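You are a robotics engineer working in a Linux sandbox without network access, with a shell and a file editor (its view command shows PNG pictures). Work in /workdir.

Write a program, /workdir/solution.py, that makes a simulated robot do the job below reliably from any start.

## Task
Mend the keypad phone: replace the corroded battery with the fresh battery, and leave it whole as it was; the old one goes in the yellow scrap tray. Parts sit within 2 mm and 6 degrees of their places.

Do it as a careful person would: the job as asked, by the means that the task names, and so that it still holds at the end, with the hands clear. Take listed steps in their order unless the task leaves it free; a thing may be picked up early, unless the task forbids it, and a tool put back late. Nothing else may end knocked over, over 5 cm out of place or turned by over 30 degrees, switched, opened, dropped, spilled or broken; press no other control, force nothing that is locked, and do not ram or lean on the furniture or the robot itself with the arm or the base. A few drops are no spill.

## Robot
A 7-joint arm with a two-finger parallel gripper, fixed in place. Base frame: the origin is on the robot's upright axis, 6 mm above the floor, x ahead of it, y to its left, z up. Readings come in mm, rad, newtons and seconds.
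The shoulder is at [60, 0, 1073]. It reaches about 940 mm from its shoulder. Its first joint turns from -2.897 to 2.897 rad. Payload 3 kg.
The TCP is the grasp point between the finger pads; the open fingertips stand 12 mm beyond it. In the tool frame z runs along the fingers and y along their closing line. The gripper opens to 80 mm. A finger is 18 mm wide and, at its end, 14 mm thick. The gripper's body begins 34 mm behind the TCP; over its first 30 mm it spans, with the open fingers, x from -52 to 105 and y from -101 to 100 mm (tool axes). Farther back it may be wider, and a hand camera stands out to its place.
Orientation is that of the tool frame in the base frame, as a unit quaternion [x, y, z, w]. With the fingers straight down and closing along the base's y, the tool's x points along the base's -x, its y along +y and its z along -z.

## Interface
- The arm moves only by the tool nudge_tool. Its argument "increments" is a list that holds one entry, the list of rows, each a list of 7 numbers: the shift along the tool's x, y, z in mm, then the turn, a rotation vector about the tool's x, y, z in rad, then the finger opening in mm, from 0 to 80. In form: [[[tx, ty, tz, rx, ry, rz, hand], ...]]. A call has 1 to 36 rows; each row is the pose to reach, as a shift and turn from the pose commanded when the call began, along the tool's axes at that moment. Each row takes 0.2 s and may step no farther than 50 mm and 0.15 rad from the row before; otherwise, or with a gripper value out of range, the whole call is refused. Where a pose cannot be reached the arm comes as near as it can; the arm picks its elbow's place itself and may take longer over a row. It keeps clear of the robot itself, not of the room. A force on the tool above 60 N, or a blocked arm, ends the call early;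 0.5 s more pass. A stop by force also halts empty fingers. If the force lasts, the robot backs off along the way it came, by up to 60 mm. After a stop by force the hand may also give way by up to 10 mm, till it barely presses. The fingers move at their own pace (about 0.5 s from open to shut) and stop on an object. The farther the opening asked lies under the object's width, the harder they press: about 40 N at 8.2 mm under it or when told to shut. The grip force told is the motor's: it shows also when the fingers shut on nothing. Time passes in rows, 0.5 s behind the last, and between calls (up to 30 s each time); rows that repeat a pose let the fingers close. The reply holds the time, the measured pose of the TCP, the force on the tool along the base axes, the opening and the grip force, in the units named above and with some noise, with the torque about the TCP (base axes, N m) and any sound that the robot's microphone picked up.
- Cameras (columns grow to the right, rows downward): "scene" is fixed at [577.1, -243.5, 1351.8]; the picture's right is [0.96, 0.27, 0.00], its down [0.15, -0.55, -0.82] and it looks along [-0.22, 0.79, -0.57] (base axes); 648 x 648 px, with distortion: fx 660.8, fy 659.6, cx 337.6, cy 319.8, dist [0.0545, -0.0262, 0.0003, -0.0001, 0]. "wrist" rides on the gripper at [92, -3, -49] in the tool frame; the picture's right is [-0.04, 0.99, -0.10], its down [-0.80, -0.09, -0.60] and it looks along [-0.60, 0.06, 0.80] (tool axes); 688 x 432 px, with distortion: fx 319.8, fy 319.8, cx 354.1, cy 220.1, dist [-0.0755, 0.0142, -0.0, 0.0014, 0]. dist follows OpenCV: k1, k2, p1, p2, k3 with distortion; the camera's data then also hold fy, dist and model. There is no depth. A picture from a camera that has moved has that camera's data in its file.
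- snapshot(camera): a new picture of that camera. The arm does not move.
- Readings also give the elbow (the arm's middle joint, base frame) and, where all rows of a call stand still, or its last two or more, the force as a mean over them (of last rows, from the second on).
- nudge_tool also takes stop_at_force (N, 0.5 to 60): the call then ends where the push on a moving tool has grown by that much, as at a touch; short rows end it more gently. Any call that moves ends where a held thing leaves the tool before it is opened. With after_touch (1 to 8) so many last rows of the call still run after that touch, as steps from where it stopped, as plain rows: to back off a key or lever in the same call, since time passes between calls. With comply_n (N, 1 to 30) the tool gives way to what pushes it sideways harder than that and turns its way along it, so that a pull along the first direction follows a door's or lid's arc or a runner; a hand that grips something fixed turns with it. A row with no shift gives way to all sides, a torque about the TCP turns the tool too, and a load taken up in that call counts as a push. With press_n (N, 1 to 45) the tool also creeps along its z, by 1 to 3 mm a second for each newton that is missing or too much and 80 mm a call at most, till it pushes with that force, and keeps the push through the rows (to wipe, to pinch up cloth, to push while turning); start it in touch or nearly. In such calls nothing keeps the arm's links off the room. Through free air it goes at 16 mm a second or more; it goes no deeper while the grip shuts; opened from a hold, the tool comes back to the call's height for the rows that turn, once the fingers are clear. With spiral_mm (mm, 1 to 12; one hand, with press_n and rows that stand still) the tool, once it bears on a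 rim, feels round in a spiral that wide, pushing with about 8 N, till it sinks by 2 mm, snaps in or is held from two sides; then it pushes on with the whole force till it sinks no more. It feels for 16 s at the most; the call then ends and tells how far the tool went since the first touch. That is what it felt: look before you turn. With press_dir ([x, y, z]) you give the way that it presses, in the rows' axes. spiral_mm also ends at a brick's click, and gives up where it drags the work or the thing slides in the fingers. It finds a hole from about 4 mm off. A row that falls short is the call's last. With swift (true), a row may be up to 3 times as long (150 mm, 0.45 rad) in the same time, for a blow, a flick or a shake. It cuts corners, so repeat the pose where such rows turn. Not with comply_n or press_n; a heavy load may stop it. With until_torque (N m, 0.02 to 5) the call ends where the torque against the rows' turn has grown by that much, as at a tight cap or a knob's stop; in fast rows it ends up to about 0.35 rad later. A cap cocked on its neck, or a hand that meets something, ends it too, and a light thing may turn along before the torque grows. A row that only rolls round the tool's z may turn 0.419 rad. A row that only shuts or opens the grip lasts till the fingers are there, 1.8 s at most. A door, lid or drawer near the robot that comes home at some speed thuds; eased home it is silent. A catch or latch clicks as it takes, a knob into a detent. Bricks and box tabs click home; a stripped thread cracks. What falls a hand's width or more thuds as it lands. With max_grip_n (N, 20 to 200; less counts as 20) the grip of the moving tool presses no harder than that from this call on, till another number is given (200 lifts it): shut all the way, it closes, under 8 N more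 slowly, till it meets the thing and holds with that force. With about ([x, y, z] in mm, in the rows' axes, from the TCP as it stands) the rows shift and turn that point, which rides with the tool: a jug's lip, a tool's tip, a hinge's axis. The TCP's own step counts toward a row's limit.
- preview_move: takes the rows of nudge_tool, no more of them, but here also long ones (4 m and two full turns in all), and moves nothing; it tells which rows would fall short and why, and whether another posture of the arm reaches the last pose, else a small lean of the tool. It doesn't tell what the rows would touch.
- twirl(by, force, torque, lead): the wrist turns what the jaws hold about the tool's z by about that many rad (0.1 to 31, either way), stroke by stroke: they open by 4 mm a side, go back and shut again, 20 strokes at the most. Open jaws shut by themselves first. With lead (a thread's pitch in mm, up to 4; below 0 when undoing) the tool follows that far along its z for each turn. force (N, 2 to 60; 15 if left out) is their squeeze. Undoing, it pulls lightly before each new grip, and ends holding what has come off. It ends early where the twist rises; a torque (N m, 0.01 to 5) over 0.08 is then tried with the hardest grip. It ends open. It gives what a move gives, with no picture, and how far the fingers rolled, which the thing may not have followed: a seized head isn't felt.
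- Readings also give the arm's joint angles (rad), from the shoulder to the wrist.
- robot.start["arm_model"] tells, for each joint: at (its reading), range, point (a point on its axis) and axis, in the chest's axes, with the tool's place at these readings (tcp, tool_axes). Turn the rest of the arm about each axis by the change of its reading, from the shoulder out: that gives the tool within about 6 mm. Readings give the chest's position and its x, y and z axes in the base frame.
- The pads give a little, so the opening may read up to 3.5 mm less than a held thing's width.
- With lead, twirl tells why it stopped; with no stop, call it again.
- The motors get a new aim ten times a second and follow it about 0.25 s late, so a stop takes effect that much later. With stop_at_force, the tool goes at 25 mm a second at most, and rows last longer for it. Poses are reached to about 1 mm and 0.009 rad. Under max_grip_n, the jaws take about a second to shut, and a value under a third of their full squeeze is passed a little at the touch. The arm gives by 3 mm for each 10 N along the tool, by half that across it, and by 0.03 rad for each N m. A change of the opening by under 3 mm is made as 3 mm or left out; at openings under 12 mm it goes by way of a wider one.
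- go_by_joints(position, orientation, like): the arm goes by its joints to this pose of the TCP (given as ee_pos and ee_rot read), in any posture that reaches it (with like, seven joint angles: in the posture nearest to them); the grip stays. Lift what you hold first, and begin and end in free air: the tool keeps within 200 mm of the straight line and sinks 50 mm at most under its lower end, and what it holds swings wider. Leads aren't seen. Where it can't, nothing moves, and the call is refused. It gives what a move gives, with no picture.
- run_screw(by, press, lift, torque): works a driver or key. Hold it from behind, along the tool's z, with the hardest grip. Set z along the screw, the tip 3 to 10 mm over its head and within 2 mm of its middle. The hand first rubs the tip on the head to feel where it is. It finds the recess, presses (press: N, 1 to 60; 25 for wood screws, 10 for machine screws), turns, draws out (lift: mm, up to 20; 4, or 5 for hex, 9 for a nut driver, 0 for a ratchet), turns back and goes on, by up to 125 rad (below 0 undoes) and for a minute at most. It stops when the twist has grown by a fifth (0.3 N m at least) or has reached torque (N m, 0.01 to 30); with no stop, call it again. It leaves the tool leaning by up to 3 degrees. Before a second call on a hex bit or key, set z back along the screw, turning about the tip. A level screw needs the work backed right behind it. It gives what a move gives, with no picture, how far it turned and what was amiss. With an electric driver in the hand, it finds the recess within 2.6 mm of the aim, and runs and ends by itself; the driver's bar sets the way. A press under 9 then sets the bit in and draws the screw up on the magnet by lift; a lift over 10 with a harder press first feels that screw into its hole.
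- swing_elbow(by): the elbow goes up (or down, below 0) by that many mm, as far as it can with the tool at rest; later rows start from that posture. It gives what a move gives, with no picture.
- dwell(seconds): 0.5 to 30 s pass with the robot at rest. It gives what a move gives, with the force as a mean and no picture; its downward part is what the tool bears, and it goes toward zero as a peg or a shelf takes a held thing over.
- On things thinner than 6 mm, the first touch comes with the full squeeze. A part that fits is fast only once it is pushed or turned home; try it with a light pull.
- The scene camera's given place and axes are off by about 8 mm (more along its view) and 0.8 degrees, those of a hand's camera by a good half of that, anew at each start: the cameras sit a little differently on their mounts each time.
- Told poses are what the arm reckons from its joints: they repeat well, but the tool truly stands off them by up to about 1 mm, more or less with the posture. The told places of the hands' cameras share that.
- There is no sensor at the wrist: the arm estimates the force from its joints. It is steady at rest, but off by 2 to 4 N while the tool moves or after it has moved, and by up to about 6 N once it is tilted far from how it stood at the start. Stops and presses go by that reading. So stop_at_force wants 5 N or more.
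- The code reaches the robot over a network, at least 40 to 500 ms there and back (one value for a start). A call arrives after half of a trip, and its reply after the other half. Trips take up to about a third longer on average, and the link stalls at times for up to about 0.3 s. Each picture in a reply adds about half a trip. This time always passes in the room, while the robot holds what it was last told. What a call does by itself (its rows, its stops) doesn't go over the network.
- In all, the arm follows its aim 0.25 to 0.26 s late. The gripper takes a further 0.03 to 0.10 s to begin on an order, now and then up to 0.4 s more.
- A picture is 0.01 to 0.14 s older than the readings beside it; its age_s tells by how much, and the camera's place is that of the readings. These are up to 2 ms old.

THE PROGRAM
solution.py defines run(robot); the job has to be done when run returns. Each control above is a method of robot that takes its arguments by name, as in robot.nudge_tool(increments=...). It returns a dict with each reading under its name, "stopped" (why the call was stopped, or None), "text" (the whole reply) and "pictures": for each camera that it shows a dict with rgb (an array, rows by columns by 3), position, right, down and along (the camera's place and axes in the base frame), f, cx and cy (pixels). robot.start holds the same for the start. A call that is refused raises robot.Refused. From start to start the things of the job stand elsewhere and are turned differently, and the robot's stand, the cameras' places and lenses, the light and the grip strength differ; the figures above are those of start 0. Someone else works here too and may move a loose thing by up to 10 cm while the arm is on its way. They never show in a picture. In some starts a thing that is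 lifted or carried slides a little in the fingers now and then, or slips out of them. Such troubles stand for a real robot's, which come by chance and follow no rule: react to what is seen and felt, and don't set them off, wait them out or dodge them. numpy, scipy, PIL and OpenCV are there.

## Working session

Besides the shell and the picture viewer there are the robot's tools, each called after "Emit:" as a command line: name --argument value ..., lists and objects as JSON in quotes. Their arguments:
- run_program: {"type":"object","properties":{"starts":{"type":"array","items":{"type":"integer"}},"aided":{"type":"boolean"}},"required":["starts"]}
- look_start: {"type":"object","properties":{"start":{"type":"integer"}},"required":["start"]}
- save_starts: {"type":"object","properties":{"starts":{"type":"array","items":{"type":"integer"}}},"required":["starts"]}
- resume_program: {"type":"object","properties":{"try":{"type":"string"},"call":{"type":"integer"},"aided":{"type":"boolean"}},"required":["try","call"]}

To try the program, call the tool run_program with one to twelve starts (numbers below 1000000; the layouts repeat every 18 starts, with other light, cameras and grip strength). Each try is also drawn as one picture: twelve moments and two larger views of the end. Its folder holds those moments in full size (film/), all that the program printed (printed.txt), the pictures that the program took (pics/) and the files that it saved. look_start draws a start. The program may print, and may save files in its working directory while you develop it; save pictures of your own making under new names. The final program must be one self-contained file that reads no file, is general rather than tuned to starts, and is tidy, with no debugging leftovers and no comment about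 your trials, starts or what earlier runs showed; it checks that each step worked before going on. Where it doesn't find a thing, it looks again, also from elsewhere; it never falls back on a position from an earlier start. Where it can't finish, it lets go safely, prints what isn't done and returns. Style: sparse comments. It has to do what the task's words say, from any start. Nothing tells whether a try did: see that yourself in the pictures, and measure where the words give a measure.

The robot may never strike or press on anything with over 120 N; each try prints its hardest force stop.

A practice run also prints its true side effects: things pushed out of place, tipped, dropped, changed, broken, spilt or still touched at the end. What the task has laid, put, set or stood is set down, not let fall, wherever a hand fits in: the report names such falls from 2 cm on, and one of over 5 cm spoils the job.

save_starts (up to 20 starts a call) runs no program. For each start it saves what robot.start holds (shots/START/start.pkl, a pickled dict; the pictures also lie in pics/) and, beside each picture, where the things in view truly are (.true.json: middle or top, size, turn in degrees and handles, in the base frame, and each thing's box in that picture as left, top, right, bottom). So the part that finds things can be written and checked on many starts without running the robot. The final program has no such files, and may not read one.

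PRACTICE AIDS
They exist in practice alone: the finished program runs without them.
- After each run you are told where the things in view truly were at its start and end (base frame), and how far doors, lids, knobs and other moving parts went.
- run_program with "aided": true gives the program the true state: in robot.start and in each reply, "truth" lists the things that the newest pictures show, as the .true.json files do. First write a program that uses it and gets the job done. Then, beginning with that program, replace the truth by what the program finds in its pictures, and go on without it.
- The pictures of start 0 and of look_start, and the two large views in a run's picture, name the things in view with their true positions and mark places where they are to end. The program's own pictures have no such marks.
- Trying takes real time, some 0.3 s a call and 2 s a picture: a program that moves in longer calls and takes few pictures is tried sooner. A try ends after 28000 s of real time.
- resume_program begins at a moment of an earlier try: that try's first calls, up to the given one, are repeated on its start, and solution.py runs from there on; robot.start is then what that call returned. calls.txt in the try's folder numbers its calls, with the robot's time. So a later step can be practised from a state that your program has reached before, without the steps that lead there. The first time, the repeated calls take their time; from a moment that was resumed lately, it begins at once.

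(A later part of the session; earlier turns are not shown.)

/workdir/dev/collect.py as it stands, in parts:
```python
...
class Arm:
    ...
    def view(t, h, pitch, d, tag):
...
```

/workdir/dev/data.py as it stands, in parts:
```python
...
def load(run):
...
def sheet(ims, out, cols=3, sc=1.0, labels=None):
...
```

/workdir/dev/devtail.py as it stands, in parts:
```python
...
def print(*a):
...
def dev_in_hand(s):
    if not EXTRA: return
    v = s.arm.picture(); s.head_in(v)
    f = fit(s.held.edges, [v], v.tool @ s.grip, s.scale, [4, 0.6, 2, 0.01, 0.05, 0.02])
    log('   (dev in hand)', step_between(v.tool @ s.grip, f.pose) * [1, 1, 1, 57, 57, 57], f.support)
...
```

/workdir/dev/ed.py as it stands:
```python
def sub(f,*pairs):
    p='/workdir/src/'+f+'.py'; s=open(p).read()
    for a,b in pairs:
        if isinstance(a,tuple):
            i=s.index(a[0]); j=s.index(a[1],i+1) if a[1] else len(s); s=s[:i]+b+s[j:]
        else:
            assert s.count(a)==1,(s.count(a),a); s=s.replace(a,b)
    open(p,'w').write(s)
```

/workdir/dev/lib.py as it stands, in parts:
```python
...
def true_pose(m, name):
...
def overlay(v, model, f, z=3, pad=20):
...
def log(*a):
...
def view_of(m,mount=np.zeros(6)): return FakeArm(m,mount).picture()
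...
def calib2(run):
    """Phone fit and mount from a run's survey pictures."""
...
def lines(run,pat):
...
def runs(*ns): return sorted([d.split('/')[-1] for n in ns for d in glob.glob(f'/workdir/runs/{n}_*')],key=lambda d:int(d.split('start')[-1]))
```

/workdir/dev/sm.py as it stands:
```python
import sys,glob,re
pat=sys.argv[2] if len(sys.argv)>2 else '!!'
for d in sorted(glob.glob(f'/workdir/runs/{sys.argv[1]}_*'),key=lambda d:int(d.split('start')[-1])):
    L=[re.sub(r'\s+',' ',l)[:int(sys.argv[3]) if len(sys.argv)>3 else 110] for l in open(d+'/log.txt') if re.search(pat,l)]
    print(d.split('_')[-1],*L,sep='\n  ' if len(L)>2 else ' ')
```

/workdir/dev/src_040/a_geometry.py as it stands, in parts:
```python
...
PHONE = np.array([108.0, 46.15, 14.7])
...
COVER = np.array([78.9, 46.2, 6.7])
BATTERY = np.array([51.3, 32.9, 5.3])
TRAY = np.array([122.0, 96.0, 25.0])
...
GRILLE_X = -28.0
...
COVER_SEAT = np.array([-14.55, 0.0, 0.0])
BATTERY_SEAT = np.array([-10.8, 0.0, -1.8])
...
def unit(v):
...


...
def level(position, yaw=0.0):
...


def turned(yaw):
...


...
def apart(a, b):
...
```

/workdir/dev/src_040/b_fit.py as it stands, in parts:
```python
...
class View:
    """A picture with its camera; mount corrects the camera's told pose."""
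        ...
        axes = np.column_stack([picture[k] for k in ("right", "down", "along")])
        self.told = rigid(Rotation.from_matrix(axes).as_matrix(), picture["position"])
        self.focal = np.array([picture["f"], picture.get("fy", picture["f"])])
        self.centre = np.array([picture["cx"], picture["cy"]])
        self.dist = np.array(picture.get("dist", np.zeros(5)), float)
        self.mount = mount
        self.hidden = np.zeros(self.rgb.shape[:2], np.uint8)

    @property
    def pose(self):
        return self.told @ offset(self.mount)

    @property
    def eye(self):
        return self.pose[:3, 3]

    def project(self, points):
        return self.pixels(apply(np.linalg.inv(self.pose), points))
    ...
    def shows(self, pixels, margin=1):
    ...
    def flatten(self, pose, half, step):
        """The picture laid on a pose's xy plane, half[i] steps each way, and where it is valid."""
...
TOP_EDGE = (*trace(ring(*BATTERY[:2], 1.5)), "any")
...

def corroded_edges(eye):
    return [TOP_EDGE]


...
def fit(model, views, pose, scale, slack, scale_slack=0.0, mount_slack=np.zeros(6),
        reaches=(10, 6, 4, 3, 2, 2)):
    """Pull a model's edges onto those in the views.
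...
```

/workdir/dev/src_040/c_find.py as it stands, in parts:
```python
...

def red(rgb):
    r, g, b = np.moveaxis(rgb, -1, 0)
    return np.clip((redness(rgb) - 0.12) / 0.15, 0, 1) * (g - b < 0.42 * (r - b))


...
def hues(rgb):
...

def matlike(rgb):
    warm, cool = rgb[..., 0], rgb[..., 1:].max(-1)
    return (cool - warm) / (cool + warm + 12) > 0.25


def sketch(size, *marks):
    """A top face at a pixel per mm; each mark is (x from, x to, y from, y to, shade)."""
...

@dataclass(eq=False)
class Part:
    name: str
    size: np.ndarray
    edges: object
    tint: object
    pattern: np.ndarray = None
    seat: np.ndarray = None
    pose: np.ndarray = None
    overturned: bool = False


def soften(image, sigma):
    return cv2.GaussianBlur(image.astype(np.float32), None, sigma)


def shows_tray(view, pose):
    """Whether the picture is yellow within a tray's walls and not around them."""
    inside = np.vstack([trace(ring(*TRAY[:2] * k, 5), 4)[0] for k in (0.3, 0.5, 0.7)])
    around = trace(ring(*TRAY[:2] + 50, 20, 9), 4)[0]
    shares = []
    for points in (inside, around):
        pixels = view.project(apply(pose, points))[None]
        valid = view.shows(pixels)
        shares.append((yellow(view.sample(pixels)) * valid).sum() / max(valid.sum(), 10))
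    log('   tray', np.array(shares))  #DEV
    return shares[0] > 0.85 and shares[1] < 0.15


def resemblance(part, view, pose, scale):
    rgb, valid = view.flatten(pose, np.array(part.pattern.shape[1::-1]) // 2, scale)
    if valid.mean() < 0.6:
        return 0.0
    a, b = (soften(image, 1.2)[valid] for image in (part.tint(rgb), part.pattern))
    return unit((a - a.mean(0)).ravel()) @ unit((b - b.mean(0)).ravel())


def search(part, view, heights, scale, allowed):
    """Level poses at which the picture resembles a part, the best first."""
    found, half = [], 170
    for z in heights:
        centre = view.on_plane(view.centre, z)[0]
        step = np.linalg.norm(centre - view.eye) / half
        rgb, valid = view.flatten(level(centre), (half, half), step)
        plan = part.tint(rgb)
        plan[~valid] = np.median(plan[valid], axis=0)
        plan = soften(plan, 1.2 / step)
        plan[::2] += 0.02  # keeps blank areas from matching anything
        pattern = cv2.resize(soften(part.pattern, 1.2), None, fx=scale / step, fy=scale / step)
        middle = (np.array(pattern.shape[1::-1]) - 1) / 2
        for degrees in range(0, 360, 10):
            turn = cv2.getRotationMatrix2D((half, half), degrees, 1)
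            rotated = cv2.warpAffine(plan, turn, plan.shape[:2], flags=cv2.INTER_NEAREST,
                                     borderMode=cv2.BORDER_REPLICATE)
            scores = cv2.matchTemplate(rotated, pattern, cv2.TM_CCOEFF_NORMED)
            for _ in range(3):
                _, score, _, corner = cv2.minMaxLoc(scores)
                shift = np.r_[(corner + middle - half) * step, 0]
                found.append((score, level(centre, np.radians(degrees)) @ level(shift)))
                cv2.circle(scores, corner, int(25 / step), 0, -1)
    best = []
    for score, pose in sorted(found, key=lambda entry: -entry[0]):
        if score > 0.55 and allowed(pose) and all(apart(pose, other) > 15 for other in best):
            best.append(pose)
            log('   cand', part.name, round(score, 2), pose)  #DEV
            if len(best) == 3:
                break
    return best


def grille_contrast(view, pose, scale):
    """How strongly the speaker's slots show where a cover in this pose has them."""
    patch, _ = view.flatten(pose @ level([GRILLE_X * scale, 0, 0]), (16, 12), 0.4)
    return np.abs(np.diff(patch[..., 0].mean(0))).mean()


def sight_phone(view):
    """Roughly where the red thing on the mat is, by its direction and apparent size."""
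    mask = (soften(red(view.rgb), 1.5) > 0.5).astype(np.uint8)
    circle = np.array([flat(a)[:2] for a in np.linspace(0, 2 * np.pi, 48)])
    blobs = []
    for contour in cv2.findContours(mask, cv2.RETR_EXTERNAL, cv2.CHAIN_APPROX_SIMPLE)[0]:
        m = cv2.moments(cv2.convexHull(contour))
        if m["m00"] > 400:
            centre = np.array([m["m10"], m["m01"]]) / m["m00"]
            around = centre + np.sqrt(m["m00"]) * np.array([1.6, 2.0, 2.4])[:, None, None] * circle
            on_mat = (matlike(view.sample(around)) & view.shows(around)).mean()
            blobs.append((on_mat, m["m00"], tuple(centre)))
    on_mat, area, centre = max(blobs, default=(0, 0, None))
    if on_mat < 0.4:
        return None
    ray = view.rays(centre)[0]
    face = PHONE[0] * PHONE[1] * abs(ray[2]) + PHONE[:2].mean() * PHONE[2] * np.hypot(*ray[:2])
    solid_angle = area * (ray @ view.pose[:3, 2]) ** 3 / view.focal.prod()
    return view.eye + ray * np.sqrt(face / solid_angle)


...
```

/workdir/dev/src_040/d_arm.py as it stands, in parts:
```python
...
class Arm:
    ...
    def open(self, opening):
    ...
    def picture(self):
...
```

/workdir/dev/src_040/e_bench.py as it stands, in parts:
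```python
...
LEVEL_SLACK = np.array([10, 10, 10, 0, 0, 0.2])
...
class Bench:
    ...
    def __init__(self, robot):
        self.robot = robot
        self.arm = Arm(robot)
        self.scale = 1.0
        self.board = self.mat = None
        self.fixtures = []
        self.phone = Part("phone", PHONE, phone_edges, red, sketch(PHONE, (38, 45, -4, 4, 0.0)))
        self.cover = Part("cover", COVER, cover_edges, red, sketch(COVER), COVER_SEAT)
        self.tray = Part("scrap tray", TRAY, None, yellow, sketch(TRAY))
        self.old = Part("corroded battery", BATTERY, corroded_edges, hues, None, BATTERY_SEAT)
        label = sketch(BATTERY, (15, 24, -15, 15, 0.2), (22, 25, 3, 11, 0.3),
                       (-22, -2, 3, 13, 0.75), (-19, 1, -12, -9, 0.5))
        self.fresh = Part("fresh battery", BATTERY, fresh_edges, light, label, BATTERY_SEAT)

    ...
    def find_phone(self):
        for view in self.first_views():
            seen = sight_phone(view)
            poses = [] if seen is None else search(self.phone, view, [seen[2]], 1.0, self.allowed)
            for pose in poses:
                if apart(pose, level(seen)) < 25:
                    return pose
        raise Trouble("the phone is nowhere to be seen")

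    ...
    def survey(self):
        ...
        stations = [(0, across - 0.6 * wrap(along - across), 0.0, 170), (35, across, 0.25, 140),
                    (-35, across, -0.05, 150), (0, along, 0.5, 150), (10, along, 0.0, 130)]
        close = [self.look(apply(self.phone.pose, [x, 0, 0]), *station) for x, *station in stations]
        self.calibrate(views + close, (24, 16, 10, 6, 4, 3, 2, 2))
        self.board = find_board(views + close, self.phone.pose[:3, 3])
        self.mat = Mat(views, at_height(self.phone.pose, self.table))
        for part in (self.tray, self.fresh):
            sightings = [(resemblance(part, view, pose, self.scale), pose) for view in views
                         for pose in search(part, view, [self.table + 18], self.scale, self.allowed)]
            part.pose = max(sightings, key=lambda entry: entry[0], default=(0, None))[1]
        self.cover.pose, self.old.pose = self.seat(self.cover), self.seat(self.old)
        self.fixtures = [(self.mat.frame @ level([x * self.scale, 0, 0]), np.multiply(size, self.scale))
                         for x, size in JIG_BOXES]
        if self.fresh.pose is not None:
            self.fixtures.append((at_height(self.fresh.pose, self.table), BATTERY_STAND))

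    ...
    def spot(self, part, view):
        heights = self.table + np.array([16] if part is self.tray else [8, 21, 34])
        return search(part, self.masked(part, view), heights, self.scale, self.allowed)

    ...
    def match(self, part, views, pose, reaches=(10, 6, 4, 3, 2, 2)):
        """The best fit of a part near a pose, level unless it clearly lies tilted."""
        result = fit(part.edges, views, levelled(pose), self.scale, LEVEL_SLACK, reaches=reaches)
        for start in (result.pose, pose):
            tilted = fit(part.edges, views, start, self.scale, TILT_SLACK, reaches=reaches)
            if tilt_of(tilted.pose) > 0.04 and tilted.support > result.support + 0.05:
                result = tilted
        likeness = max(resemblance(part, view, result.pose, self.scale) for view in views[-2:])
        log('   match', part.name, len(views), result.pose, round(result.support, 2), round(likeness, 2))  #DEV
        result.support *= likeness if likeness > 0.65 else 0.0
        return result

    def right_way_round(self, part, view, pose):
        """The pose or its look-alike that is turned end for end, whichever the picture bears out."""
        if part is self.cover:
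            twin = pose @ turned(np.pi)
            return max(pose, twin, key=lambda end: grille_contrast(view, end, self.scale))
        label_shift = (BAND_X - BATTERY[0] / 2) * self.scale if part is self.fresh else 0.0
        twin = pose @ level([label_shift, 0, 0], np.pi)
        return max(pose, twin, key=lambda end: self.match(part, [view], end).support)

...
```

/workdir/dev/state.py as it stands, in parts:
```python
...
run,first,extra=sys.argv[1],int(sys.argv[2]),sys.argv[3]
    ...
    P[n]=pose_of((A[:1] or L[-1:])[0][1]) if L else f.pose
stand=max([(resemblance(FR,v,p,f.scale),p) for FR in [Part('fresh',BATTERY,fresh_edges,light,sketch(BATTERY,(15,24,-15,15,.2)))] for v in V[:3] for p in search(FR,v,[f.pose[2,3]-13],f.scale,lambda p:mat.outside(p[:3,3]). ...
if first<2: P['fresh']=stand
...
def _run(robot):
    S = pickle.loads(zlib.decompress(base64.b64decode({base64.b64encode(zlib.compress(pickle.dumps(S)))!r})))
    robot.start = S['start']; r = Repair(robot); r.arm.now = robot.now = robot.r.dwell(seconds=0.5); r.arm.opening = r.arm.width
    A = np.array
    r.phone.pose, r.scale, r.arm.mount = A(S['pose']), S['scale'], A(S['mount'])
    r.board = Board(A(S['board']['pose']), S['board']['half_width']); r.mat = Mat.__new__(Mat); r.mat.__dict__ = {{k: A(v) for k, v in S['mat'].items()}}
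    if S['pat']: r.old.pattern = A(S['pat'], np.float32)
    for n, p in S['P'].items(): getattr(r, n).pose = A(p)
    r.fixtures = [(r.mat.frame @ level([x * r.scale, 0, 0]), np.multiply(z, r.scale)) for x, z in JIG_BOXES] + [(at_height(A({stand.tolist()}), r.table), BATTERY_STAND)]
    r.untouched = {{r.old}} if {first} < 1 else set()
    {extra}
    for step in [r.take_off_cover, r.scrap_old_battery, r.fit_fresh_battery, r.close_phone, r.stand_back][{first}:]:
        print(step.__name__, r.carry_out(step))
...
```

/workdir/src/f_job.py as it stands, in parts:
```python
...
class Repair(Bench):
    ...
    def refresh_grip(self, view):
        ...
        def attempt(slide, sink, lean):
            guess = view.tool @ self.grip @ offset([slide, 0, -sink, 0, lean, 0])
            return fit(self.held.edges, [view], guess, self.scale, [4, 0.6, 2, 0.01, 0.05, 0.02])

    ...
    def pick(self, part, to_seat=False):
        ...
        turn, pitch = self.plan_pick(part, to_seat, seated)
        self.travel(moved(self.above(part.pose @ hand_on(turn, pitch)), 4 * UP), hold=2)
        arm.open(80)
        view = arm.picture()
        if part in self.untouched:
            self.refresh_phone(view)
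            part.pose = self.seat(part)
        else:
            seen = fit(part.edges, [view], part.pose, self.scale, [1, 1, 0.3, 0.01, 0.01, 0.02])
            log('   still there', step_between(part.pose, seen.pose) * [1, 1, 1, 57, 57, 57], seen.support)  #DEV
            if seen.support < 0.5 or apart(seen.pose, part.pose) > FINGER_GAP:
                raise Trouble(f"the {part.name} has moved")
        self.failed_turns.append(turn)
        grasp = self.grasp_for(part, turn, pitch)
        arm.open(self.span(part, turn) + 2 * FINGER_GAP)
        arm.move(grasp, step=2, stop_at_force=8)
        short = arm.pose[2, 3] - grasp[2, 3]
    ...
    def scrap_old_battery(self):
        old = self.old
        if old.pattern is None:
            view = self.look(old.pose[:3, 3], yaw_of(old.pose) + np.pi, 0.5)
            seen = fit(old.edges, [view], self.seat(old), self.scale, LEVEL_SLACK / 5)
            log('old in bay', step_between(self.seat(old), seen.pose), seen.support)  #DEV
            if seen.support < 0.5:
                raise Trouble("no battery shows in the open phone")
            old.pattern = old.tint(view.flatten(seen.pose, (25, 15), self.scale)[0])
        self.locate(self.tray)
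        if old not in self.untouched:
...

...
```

```bash
cd /workdir/dev && python3 sm.py 041 'turn over|PIC|grasp|set down|!!|heard' 150 | head -90
```

```text
start1022
  [19/p8] grasp cover [180. 0.] 0.0 114.18 40.66 
  [30/p9] heard pop 
  [36/p10] set down True [ 0.79 1. -0.17] [314.6 515. 755.2 -51.6 0. ] 
  [50/p15] grasp corroded battery [180. 0.] 0.0 115.43 40.12 
  [68/p17] set down True [-0.28 0.66 -0.57] [297. 633.8 753.9 -51.6 0. ] 
  [78/p20] grasp corroded battery [180. 0.] 3.08 117.5 15.09 
  [91/p21] set down True [-0.21 0.38 -0.62] [ 248.4 656.5 753.9 -137.5 0. ] 
  [101/p24] grasp corroded battery [ 0. 40.] 0.35 144.36 8.69 
  [111/p25] turn over 3.1 [363.7 433.8 775.6 128.6 73.3] [366.6 430. 797.3 -51.6 146.8] 
  [119/p26] PIC 
  [125/p29] grasp cover [180. 0.] 3.04 218.46 16.0 
  [137/p30] set down True [ 0.78 0.67 -0.13] [277.5 561.9 755.4 -80.2 0. ] 
  [147/p33] grasp cover [180. 40.] 0.3 35.15 9.89 
  [157/p34] turn over 1.54 [241.5 607.4 789.2 -52. 73.4] [241.7 606.7 818.5 -51.6 146.8] 
  [165/p35] PIC 
start1023
  [19/p8] grasp cover [180. 0.] 0.0 93.78 40.68 
  [26/p9] heard pop 
  [47/p10] heard pop 
  [56/p11] set down True [0.03 0.75 0.12] [305.7 539.4 747.2 -48.5 0. ] 
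  [70/p16] grasp corroded battery [180. 0.] 0.0 94.97 39.85 
  [110/p19] set down True [ 0.19 0.7 -1.19] [373. 481.7 746.8 -48.4 0. ] 
  [120/p22] grasp corroded battery [0. 5.] 3.09 23.37 16.86 
  [133/p23] set down True [ 0.27 0.47 -2.04] [353. 431.8 746.8 37.5 0. ] 
  [143/p26] grasp corroded battery [ 0. 40.] 0.38 108.39 7.81 
  [153/p27] turn over 3.63 [537.7 604.2 768.4 131.4 73.2] [540.8 599.7 790.9 -48.5 146.8] 
  [161/p28] PIC 
  [167/p31] grasp cover [180. 0.] 3.08 198.6 15.07 
  [177/p32] set down True [ 0.15 0.44 -0.4 ] [265.9 584.3 748.3 -77.1 0. ] 
  [187/p35] grasp cover [180. 0.] 3.08 173.46 15.18 
  [200/p36] set down True [ 0.53 0.85 -0.79] [400.3 414.7 748.3 -48.4 0. ] 
  [210/p39] grasp cover [0. 0.] 3.0 29.88 24.75 
  [223/p40] set down True [ 0.36 0.59 -0.95] [440.1 369.8 748.3 -48.4 0. ] 
  [233/p43] grasp cover [0. 0.] 3.0 41.27 24.83 
  [246/p44] set down True [ 1.09 -0.35 -0.67] [353.5 485.5 748.3 -48.4 0. ] 
  [252/p45] PIC 
start1024
  [21/p8] grasp cover [180. -15.] 0.65 16.5 23.91 
  [31/p9] heard pop 
  [39/p10] set down True [0.05 0.66 0.14] [256.8 632.1 752.2 -40.9 0. ] 
  [53/p15] grasp corroded battery [180. -15.] 0.65 17.78 23.28 
  [71/p17] set down True [0.34 1.16 0.14] [323.4 574.8 750.8 -40.8 0. ] 
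  [81/p20] grasp corroded battery [0. 0.] 3.0 17.43 24.75 
  [94/p21] set down True [ 0.14 0.43 -0.42] [ 327.1 524.1 750.8 -126.7 0. ] 
  [104/p24] grasp corroded battery [0. 0.] 3.0 61.96 24.73 
  [114/p25] set down True [ 0.17 -0.4 -0.14] [ 327.1 524.1 750.8 -126.7 0. ] 
  [124/p28] grasp corroded battery [180. 40.] 0.34 39.03 8.77 
  [134/p29] !! Trouble: there is no room to turn the corroded battery over. 
  [140/p29] set down True [-0.06 0.39 -0.33] [165.5 869.5 750.8 45.2 0. ] 
  [150/p32] grasp corroded battery [180. 40.] 0.9 7.06 8.74 
  [160/p33] !! Trouble: there is no room to turn the corroded battery over. 
  [164/p33] set down True [-0.34 0.92 -0.46] [165.5 869.5 750.8 45.2 0. ] 
  [172/p34] PIC 
  [178/p37] grasp cover [180. 0.] 3.01 131.69 16.77 
  [191/p38] set down True [0.7 0.76 0.16] [219.3 680.4 752.2 -40.8 0. ] 
  [201/p41] grasp cover [180. 0.] 3.01 95.24 16.84 
  [214/p42] set down True [0.52 1.24 0.33] [ 67.3 779.8 752.2 -40.8 0. ] 
  [224/p45] grasp cover [180. 0.] 3.01 15.82 25.86 
  [233/p46] set down True [-0.33 1.03 0.28] [384.1 522.4 752.2 -40.8 0. ] 
  [243/p49] grasp cover [0. 0.] 3.0 30.21 26.06 
  [252/p50] set down True [0.06 0.27 0.38] [311.4 585.1 752.2 -40.8 0. ] 
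  [258/p51] PIC 
start1025
  [19/p8] grasp cover [180. 0.] 0.0 104.54 28.48 
  [27/p9] heard pop 
  [34/p10] set down True [-0.21 0.66 -0.29] [301.4 536.8 746.5 -40. 0. ] 
  [48/p15] grasp corroded battery [180. 0.] 0.0 105.25 28.97 
  [66/p17] set down True [ 0.13 0.59 -0.27] [244.4 631.1 745.1 -39.9 0. ] 
  [76/p20] grasp corroded battery [180. 0.] 3.0 134.87 17.21 
  [85/p21] set down True [ 1.11 0.92 -0.19] [198.4 669.6 745.1 -39.9 0. ] 
  [95/p24] grasp corroded battery [ 0. 40.] 0.34 40.94 8.75 
  [101/p25] turn over 3.31 [356.9 458.6 765.5 139.8 73.2] [360.9 455.5 787.4 -40. 146.8] 
  [109/p26] PIC 
  [123/p33] grasp cover [180. 0.] 3.0 161.73 18.19 
  [136/p34] set down True [-0.07 1.18 0.49] [255.4 575. 746.4 -68.6 0. ] 
  [146/p37] grasp cover [180. 40.] 0.3 42.78 9.8 
  [156/p38] turn over 1.59 [192.8 612.1 778.2 -40.8 73.6] [193.9 611.1 808.1 -40. 146.8] 
  [164/p39] PIC 
```

```bash
cd /workdir/dev && python3 data.py 3 0.75 041_start1022:26,35 041_start1023:28 041_start1025:26,39 041_start1024:51
```

```text
(no output)
```

View /workdir/pics/m.png

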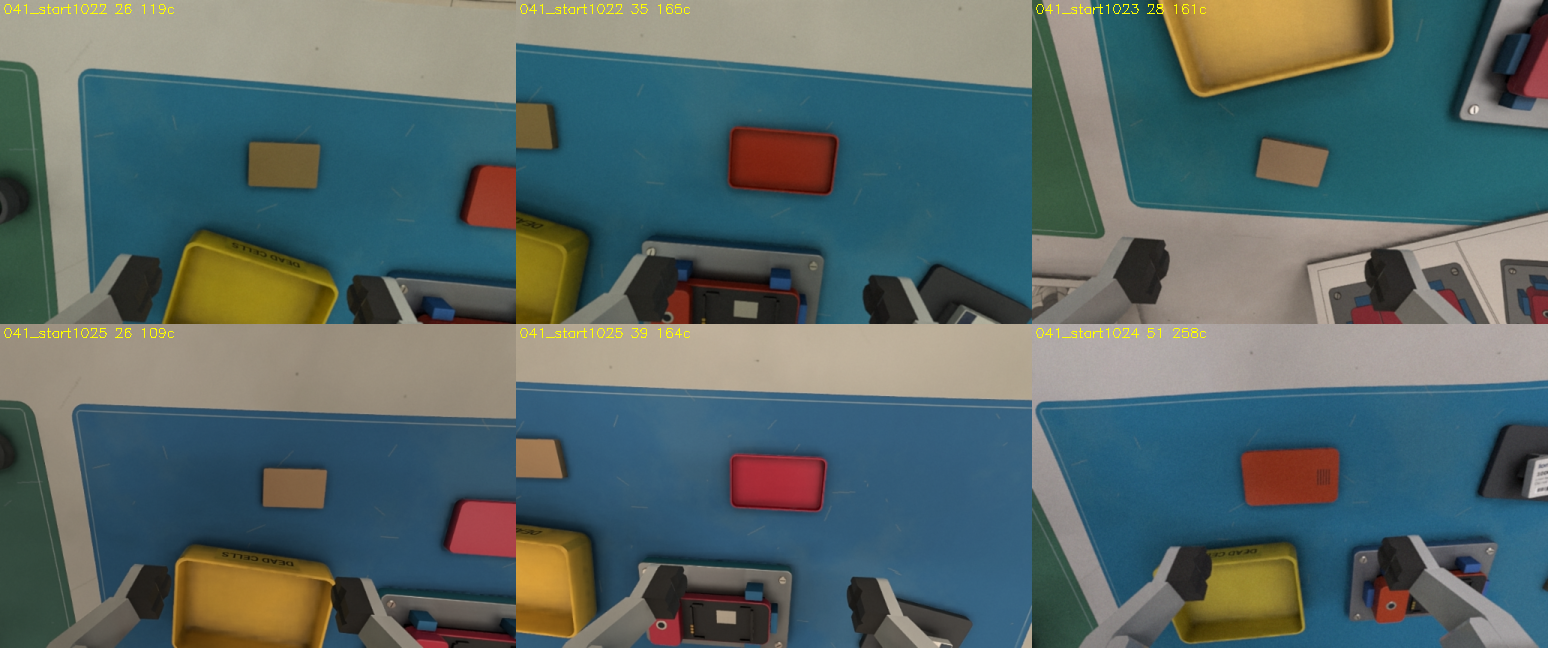

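```bash
cd /workdir/dev && cat lib.py && grep -v 'cand\|   pull' ../runs/034_start1008/log.txt | sed -n 36,62p | cut -c1-170
```

```text
import sys, glob; sys.path.insert(0, '/workdir/dev')
from data import *
for f in sorted(glob.glob('/workdir/src/*.py')): exec(compile(open(f).read(), f, 'exec'))
np.set_printoptions(suppress=True, precision=2, linewidth=200)
def true_pose(m, name):
    x = m['truth'][name]; return level([*x['centre'][:2], (x['foot_top_z'][1] * 2 + x['centre'][2] + x['size'][2] / 2) / 3], np.radians(x['yaw']))
def tool(m): return rigid(Rotation.from_quat(m['quat']).as_matrix(), m['pos'])
def overlay(v, model, f, z=3, pad=20):
    eye = apply(np.linalg.inv(f.pose), v.eye) / f.scale
    P = np.vstack([v.project(apply(f.pose, p * f.scale)) for p, _, _ in model(eye)])
    lo = np.maximum(P.min(0) - pad, 0).astype(int); hi = np.minimum(P.max(0) + pad, v.rgb.shape[1::-1]).astype(int)
    im = cv2.resize(v.rgb.astype(np.uint8)[lo[1]:hi[1], lo[0]:hi[0]], None, fx=z, fy=z, interpolation=cv2.INTER_CUBIC)
    for p in P: cv2.circle(im, tuple(np.round((p - lo + 0.5) * z - 0.5).astype(int).tolist()), 1, (0, 255, 0), -1)
    return im
def log(*a):
    if VERBOSE: print(*[np.r_[x[:3,3],np.degrees([yaw_of(x),tilt_of(x)])].round(1) if getattr(x,'shape',0)==(4,4) else x for x in a])
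VERBOSE=True
class FakeArm(Arm):
    def __init__(s,m,mount):
        s.now=dict(ee_pos=m['pos'],ee_rot=m['quat'],gripper_width=m['width']); s.mount=mount; s.m=m; s.robot=s
        s.camera=np.linalg.inv(s.pose)@View(pic(m)).told
    def snapshot(s,camera): return dict(pictures=dict(wrist=pic(s.m)))
def view_of(m,mount=np.zeros(6)): return FakeArm(m,mount).picture()
battery_edges=fresh_edges
import re
def calib2(run):
    """Phone fit and mount from a run's survey pictures."""
    M=load(run); V=[view_of(m) for m in M[1:9]]
    l=[l for l in open(f'/workdir/runs/{run}/log.txt') if 'calibrate' in l][-1]
    x=[float(t) for t in re.findall(r'-?\d+\.\d*',l.split('calibrate')[1])]
    f=fit(phone_edges,V,level(x[:3],np.radians(x[3])),x[5],LEVEL_SLACK,.05,MOUNT_SLACK,reaches=(24,16,10,6,4,3,2,2))
    return M,f
def lines(run,pat):
    out=[]
    for l in open(f'/workdir/runs/{run}/log.txt'):
        if re.search(pat,l): out.append((int(re.match(r'\[\d+/p(-?\d+)',l)[1]),[float(t) for t in re.findall(r'-?\d+\.\d*',l)],l))
    return out
def runs(*ns): return sorted([d.split('/')[-1] for n in ns for d in glob.glob(f'/workdir/runs/{n}_*')],key=lambda d:int(d.split('start')[-1]))
[75/p21]    match corroded battery 3 [551.8 344.3 742.2 -50.1   0. ] 0.86 0.98
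[75/p21]    match corroded battery 1 [552.1 344.2 741.  -50.    0. ] 0.95 0.99
[75/p21]    match corroded battery 1 [552.1 344.2 740.9 130.1   0. ] 0.94 0.07
[75/p21]    match corroded battery 3 [551.8 344.3 742.2 -50.2   0. ] 0.88 0.98
[75/p21] located corroded battery [551.8 344.3 742.2 -50.2   0. ] ('truth', [-1.2, 1.3, -0.8], -50.0, 0)
[75/p21] grasp corroded battery [180.   0.] 0.0 190.91 27.85
[75/p21] == fit_fresh_battery 115.4
[77/p22]    match fresh battery 1 [297.2 504.5 755.8 -53.1   0. ] 1.0 0.98
[77/p22]    match fresh battery 1 [412.6 543.4 766.7  38.5   9.3] 0.45 0.63
[77/p22]    match fresh battery 1 [274.4 360.6 758.1  38.6   0. ] 0.39 0.54
[77/p22]    match fresh battery 1 [297.2 504.5 755.8 -53.1   0. ] 1.0 0.98
[77/p22]    match fresh battery 1 [290.4 513.4 755.4 126.6   8.6] 0.87 0.94
[81/p24]    match fresh battery 3 [297.2 504.6 755.2 -53.2   0. ] 1.0 0.98
[81/p24]    match fresh battery 1 [297.3 504.7 755.3 -53.1   0. ] 1.0 0.98
[81/p24]    match fresh battery 1 [290.9 513.1 755.  126.9   0. ] 0.81 0.93
[81/p24]    match fresh battery 3 [297.1 504.6 755.2 -53.2   0. ] 1.0 0.98
[81/p24] located fresh battery [297.1 504.6 755.2 -53.2   0. ] ('truth', [-1.9, -0.4, 0.2], -53.0, 0)
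[81/p24]    off seat [-85.79 -99.42  -8.08   0.     0.    -1.61]
[81/p24] grasp fresh battery [180.   0.] 0.0 235.56 32.02
[83/p25]    still there [-0.12 -0.06  0.07 -0.01  0.19  0.05] 1.0
[85/p25]    descent False 0.12
[86/p25] grip 31.4 32.7 39.6
[88/p25] DROPPED 2
[89/p25] !! Trouble: the part slipped out of the fingers.
[90/p25] == fit_fresh_battery 141.5
[93/p26]    match fresh battery 1 [347.5 528.2 740.5  82.7  19. ] 0.75 0.77
[93/p26]    match fresh battery 1 [296.2 499.7 767.7 126.    0. ] 0.54 0.71
```

```bash
cd /workdir/dev && cat > t_mark.py <<'EOF'
from lib import *
import lib; lib.VERBOSE=False
def markings(size, view, pose, scale):
    rgb, valid = view.flatten(pose, (size[:2] - 14).astype(int), scale / 2)
    shade = np.log(rgb.mean(-1) + 12)
    return np.percentile(np.abs(soften(shade, 1.2) - soften(shade, 8)) * valid, 98)
R={}
for run in runs('031','034','040'):
    M,f=calib2(run)
    for n,size in (('cover',COVER),('fresh battery',BATTERY),('corroded battery',BATTERY)):
        for k,x,l in lines(run,'located '+n)[:5]:
            if x[4]>1: continue
            p=level(x[:3],np.radians(x[3]))
            R.setdefault(n,[]).append(([markings(size,view_of(M[j],f.mount),p,f.scale) for j in (k-2,k-1,k)],run,k))
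for n in R:
    a=np.array([r[0] for r in R[n]]); print(n,len(a),np.percentile(a,[0,5,50,100],axis=0).T.round(3).tolist())
    for r in sorted(R[n],key=lambda r:max(r[0]))[:5]: print('  ',np.round(r[0],3).tolist(),r[1:])
for run,k,n,size in (('041_start1022',26,'corroded battery',BATTERY),('041_start1023',28,'corroded battery',BATTERY),('041_start1025',26,'corroded battery',BATTERY),('041_start1022',35,'battery cover',COVER),('041_start1025',39,'battery cover',COVER)):
    M,f=calib2(run); print(run,n,markings(size,view_of(M[k],f.mount),true_pose(M[k],n),f.scale))
EOF
time python3 t_mark.py
```

```text
cover 109 [[0.039, 0.042, 0.057, 0.108], [0.047, 0.057, 0.078, 0.122], [0.046, 0.05, 0.063, 0.095]]
   [0.039000000804662704, 0.04699999839067459, 0.04600000008940697] ('040_start59', 13)
   [0.039000000804662704, 0.04800000041723251, 0.04899999871850014] ('040_start59', 34)
   [0.03999999910593033, 0.052000001072883606, 0.04600000008940697] ('040_start59', 40)
   [0.041999999433755875, 0.052000001072883606, 0.05400000140070915] ('040_start54', 13)
   [0.05000000074505806, 0.05700000002980232, 0.052000001072883606] ('031_start42', 34)
fresh battery 76 [[0.011, 0.345, 0.442, 0.506], [0.011, 0.371, 0.41, 0.478], [0.013, 0.375, 0.43, 0.524]]
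   [0.014000000432133675, 0.010999999940395355, 0.014999999664723873] ('034_start1008', 35)
   [0.014000000432133675, 0.014999999664723873, 0.013000000268220901] ('034_start1008', 45)
   [0.010999999940395355, 0.014000000432133675, 0.01600000075995922] ('034_start1008', 39)
   [0.4099999964237213, 0.4020000100135803, 0.4129999876022339] ('040_start62', 25)
   [0.38199999928474426, 0.414000004529953, 0.3529999852180481] ('031_start53', 25)
corroded battery 41 [[0.206, 0.214, 0.235, 0.26], [0.196, 0.211, 0.229, 0.285], [0.201, 0.202, 0.232, 0.278]]
   [0.210999995470047, 0.21899999678134918, 0.21400000154972076] ('034_start1013', 21)
   [0.22300000488758087, 0.210999995470047, 0.20200000703334808] ('034_start1010', 25)
   [0.2199999988079071, 0.21799999475479126, 0.2240000069141388] ('034_start1011', 26)
   [0.2290000021457672, 0.21799999475479126, 0.2280000001192093] ('031_start50', 22)
   [0.2290000021457672, 0.20800000429153442, 0.2280000001192093] ('040_start64', 22)
041_start1022 corroded battery 0.015928423
041_start1023 corroded battery 0.014476739
041_start1025 corroded battery 0.0087795835
041_start1022 battery cover 0.07609575
041_start1025 battery cover 0.064039096
real	0m26.076s
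user	0m25.616s
sys	0m0.516s
```

```bash
cd /workdir/dev && cat > t_gr.py <<'EOF'
from lib import *
import lib; lib.VERBOSE=False
def g2(view, pose, scale):
    patch, _ = view.flatten(pose @ level([GRILLE_X * scale, 0, 0]), (12, 30), 0.4)
    p=np.log(patch[...,0]+12).mean(1)
    return np.r_[p[:8],p[-8:]].mean()-p[20:41].mean()
R=[]
for run in runs('031','034','040'):
    M,f=calib2(run)
    for k,x,l in lines(run,'located cover')[:5]:
        if x[4]>1: continue
        p=level(x[:3],np.radians(x[3])); V=[view_of(M[j],f.mount) for j in (k-2,k-1,k)]
        R.append([g(v,q,f.scale) for g in (grille_contrast,g2) for q in (p,p@turned(np.pi)) for v in V])
np.set_printoptions(precision=3)
print(np.percentile(R,[0,5,50,95,100],axis=0))
for run,k,n,size in (('041_start1022',35,'battery cover',COVER),('041_start1025',39,'battery cover',COVER)):
    M,f=calib2(run); v=view_of(M[k],f.mount); p=fit(cover_edges,[v],true_pose(M[k],n),f.scale,LEVEL_SLACK); print(p.support,p.pose[:3,3]-true_pose(M[k],n)[:3,3]); p=p.pose
    print(run,np.array([g(v,q,f.scale) for g in (grille_contrast,g2) for q in (p,p@turned(np.pi))]))
EOF
time python3 t_gr.py
```

```text
[[ 1.597  4.095  1.824  0.097  0.133  0.219  0.149  0.146  0.149 -0.013 -0.007 -0.059]
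 [ 3.019  6.58   2.925  0.16   0.172  0.238  0.159  0.171  0.166 -0.006 -0.005 -0.041]
 [ 7.086 11.268  7.877  0.28   0.302  0.356  0.187  0.214  0.194 -0.     0.001 -0.015]
 [14.102 18.599 15.975  0.501  0.571  0.564  0.221  0.267  0.229  0.006  0.008  0.006]
 [16.818 20.91  17.68   0.637  0.662  0.682  0.242  0.278  0.24   0.016  0.015  0.035]]
1.0 [-0.167 -1.094  0.601]
041_start1022 [ 0.818  1.315  0.004 -0.01 ]
1.0 [0.11  0.111 1.211]
041_start1025 [ 1.191  1.677 -0.028 -0.011]
real	0m18.844s
user	0m18.584s
sys	0m0.452s
```

```bash
cd /workdir/dev && cat > e.py <<'EOF'
from ed import sub
sub('b_fit',
('''def corroded_edges(eye):
    return [TOP_EDGE]
''','''def top_edges(eye):
    return [TOP_EDGE]
'''))
sub('c_find',
('def matlike(rgb):','''def outlines(rgb):
    steps = cv2.morphologyEx(soften(np.log(rgb + 20), 0.7), cv2.MORPH_GRADIENT, np.ones((3, 3)))
    return np.tanh(4 * steps.max(-1))


def matlike(rgb):'''),
(('@dataclass(eq=False)\nclass Part','def shows_tray'),'''@dataclass(eq=False)
class Face:
    """How one side of a part looks: its edges, and its pattern in a tint of the picture."""
    edges: object
    tint: object
    pattern: np.ndarray = None


@dataclass(eq=False)
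class Part:
    name: str
    size: np.ndarray
    front: Face
    back: Face = None
    seat: np.ndarray = None
    pose: np.ndarray = None
    overturned: bool = False

    @property
    def face(self):
        return self.back if self.overturned else self.front


SHELL = Face(cover_edges, red, sketch(COVER))
LABEL = Face(fresh_edges, light, sketch(BATTERY, (15, 24, -15, 15, 0.2), (22, 25, 3, 11, 0.3),
                                        (-22, -2, 3, 13, 0.75), (-19, 1, -12, -9, 0.5)))
BLANK = Face(top_edges, outlines, outlines(np.dstack([20 * sketch(BATTERY)] * 3)))


def is_blank(view, pose, scale):
    """Whether a battery in this pose shows no print."""
    patch, valid = view.flatten(pose, (37, 18), scale / 2)
    shade = np.log(patch.mean(-1) + 12)
    return np.percentile(np.abs(soften(shade, 1.2) - soften(shade, 8)) * valid, 98) < 0.08


def grille_darkness(view, pose, scale):
    """How strongly the speaker's slots show where a cover in this pose has them."""
    patch, _ = view.flatten(pose @ level([GRILLE_X * scale, 0, 0]), (12, 30), 0.4)
    shade = np.log(patch[..., 0] + 12).mean(1)
    return np.r_[shade[:8], shade[-8:]].mean() - shade[20:41].mean()


'''),
('def red(rgb):','''def soften(image, sigma):
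    return cv2.GaussianBlur(image.astype(np.float32), None, sigma)


def red(rgb):'''),
(('def grille_contrast','def sight_phone'),''),
(('def resemblance','    found, half'),'''def resemblance(face, view, pose, scale):
    rgb, valid = view.flatten(pose, np.array(face.pattern.shape[1::-1]) // 2, scale)
    if valid.mean() < 0.6:
        return 0.0
    a, b = (soften(image, 1.2)[valid] for image in (face.tint(rgb), face.pattern))
    return unit((a - a.mean(0)).ravel()) @ unit((b - b.mean(0)).ravel())


def search(face, view, heights, scale, allowed):
    """Level poses at which the picture resembles a face, the best first."""
'''),
('plan = part.tint(rgb)','plan = face.tint(rgb)'),
('soften(part.pattern, 1.2)','soften(face.pattern, 1.2)'),
("log('   cand', part.name,","log('   cand',"),
)
sub('e_bench',
(('        self.phone = Part(','    @property\n    def top'),'''        self.phone = Part("phone", PHONE, Face(phone_edges, red, sketch(PHONE, (38, 45, -4, 4, 0.0))))
        self.tray = Part("scrap tray", TRAY, Face(None, yellow, sketch(TRAY)))
        self.cover = Part("cover", COVER, SHELL, SHELL, COVER_SEAT)
        self.old = Part("corroded battery", BATTERY, Face(top_edges, hues), BLANK, BATTERY_SEAT)
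        self.fresh = Part("fresh battery", BATTERY, LABEL, BLANK, BATTERY_SEAT)

'''),
('search(self.phone, view','search(self.phone.face, view'),
('resemblance(part, view, pose','resemblance(part.face, view, pose'),
('search(part, view, [self.table + 18]','search(part.face, view, [self.table + 18]'),
('search(part, self.masked','search(part.face, self.masked'),
('fit(part.edges, views, levelled','fit(part.face.edges, views, levelled'),
('fit(part.edges, views, start','fit(part.face.edges, views, start'),
('resemblance(part, view, result','resemblance(part.face, view, result'),
('grille_contrast(','grille_darkness('),
('if part is self.fresh else 0.0','if part.face is LABEL else 0.0'),
)
sub('f_job',
('fit(self.held.edges','fit(self.held.face.edges'),
('fit(part.edges','fit(part.face.edges'),
('if old.pattern is None','if old.front.pattern is None'),
('fit(old.edges','fit(top_edges'),
('old.pattern = old.tint(','old.front.pattern = hues('),
)
EOF
python3 e.py; sed -i 's/s.held.edges/s.held.face.edges/' devtail.py
sed -i "s/r.old.pattern = /r.old.front.pattern = /; s/for FR in \[Part('fresh',BATTERY,fresh_edges,light,sketch(BATTERY,(15,24,-15,15,.2)))\]/for FR in [LABEL]/" state.py
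cat > t_blank.py <<'EOF'
from lib import *
import lib; lib.VERBOSE=False
ims=[]
for run,ks,n in (('041_start1022',[26,27,28,29,35],'corroded battery'),('041_start1023',[28],'corroded battery'),('041_start1025',[26,27,28,29,30],'corroded battery'),('034_start1008',range(26,40),'fresh battery')):
  M,f=calib2(run); table=f.pose[2,3]-31*f.scale
  for k in ks:
    v=view_of(M[k],f.mount); T=true_pose(M[k],n)
    if not v.shows(v.project(T[:3,3][None]),30)[0]: continue
    C=search(BLANK,v,table+np.array([8,21,34]),f.scale,lambda p:True)
    out=[]
    for c in C:
        r=fit(top_edges,[v],c,f.scale,LEVEL_SLACK)
        out.append(f"d{apart(r.pose,T):.1f} dz{r.pose[2,3]-T[2,3]:.1f} r0 {resemblance(BLANK,v,c,f.scale):.2f} s{r.support:.2f} r{resemblance(BLANK,v,r.pose,f.scale):.2f} {'B' if is_blank(v,r.pose,f.scale) else '-'}")
        if apart(r.pose,T)<15: ims.append(overlay(v,top_edges,r,2))
    print(run,k,M[k]['truth'][n]['tilt'],' | '.join(out))
sheet(ims,'/workdir/pics/m.png',6,0.7)
EOF
time python3 t_blank.py
```

```text
041_start1022 26 180 d1.0 dz-0.3 r0 0.92 s1.00 r0.89 B
041_start1022 27 180 
041_start1023 28 180 d0.2 dz-0.2 r0 0.84 s1.00 r0.89 B
041_start1025 26 180 d0.8 dz-0.0 r0 0.91 s1.00 r0.90 B
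041_start1025 27 180 d0.7 dz-0.1 r0 0.85 s1.00 r0.84 B | d190.1 dz-3.1 r0 0.66 s0.79 r0.55 -
041_start1025 30 180 d0.9 dz0.1 r0 0.77 s1.00 r0.89 B | d1.4 dz2.0 r0 0.76 s1.00 r0.90 B | d352.4 dz-0.5 r0 0.57 s0.79 r0.69 -
034_start1008 26 163 d9.0 dz-26.0 r0 0.74 s0.77 r0.63 B | d136.0 dz-17.4 r0 0.63 s0.77 r0.51 - | d106.3 dz-15.9 r0 0.60 s0.61 r0.63 B
034_start1008 27 163 d1.7 dz-9.7 r0 0.73 s0.75 r0.76 B
034_start1008 28 163 d3.5 dz-14.7 r0 0.66 s0.63 r0.63 B | d50.2 dz22.8 r0 0.62 s0.83 r0.76 B | d77.6 dz14.8 r0 0.61 s0.66 r0.58 -
034_start1008 29 163 d3.0 dz-11.0 r0 0.74 s0.82 r0.79 B | d276.1 dz7.5 r0 0.61 s0.69 r0.57 -
034_start1008 30 163 d1.7 dz-5.4 r0 0.76 s0.88 r0.82 B | d137.0 dz-1.2 r0 0.65 s0.73 r0.59 - | d106.0 dz-13.3 r0 0.61 s0.62 r0.61 B
034_start1008 31 163 d1.8 dz-10.3 r0 0.73 s0.84 r0.77 B | d145.7 dz-10.2 r0 0.58 s0.69 r0.57 - | d62.6 dz17.8 r0 0.57 s0.77 r0.63 -
034_start1008 32 163 d3.6 dz-15.8 r0 0.68 s0.78 r0.64 B | d146.6 dz-5.7 r0 0.59 s0.75 r0.64 - | d77.7 dz16.1 r0 0.59 s0.62 r0.60 -
034_start1008 33 180 d1.9 dz-0.8 r0 0.83 s1.00 r0.86 B
034_start1008 34 180 d1.9 dz-0.4 r0 0.84 s1.00 r0.88 B | d88.2 dz27.9 r0 0.56 s0.73 r0.59 -
034_start1008 35 180 d1.8 dz-0.2 r0 0.82 s1.00 r0.84 B
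034_start1008 36 180 d1.7 dz-0.3 r0 0.84 s1.00 r0.87 B | d77.2 dz27.3 r0 0.59 s0.67 r0.62 - | d134.2 dz-2.2 r0 0.59 s0.62 r0.63 B
034_start1008 37 180 d1.8 dz-0.5 r0 0.92 s1.00 r0.92 B
034_start1008 38 180 d1.5 dz-0.4 r0 0.91 s1.00 r0.92 B
034_start1008 39 180 d1.9 dz-0.4 r0 0.94 s1.00 r0.92 B
real	0m6.946s
user	0m7.208s
sys	0m0.556s
```

View /workdir/pics/m.png

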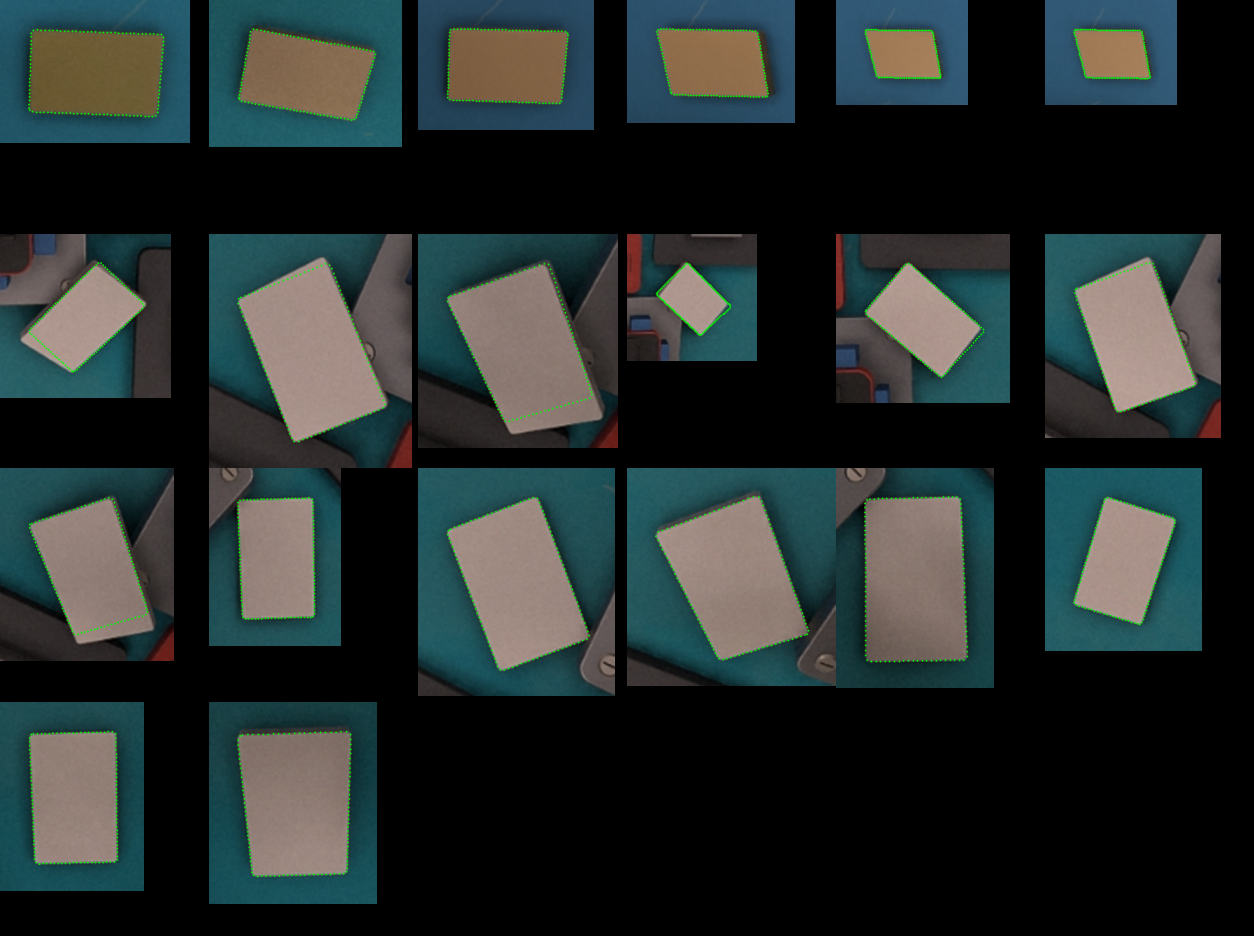

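```bash
cd /workdir/dev && cat > t_collect.py <<'EOF'
from lib import *
import lib,pickle; lib.VERBOSE=False
C=[]
for run in runs('02[5-9]','03[0234]'):
    try: M=load(run)
    except Exception as e: continue
    if len(M)<12 or not M[5]['truth']: continue
    got=[]
    for k,m in enumerate(M):
        for n in ('corroded battery','fresh battery','battery cover'):
            x=m['truth'].get(n)
            if x and 10<x['tilt']<170 and m['width']>70:
                v=View(dict(m['cam'],rgb=np.zeros((432,688,3)))); p=v.project(np.array([x['centre']],float))
                if v.shows(p,70)[0] and p[0,1]<300 and np.linalg.norm(v.eye-x['centre'])<270: got.append((k,n,x['tilt'],tuple(x['centre'])))
    if got and lines(run,'calibrate'):
        print(run,sorted({g[1:3] for g in got}),len(got)); C.append((run,got))
pickle.dump(C,open('leaning.pkl','wb'))
EOF
python3 t_collect.py | cut -c1-220
```

```text
033_start1001 [('fresh battery', 17), ('fresh battery', 25)] 8
033_start1002 [('corroded battery', 11)] 5
033_start1004 [('battery cover', 12), ('battery cover', 13), ('battery cover', 29), ('battery cover', 30)] 12
033_start1005 [('battery cover', 12), ('battery cover', 30), ('battery cover', 33), ('corroded battery', 33)] 32
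033_start1006 [('corroded battery', 27)] 4
033_start1007 [('fresh battery', 14)] 4
034_start1008 [('fresh battery', 163)] 6
034_start1010 [('battery cover', 11)] 4
034_start1011 [('fresh battery', 13)] 3
034_start1013 [('battery cover', 12), ('battery cover', 30)] 23
034_start1014 [('fresh battery', 11)] 4
034_start1015 [('corroded battery', 17)] 4
034_start1016 [('corroded battery', 33)] 15
034_start1017 [('battery cover', 15)] 3
```

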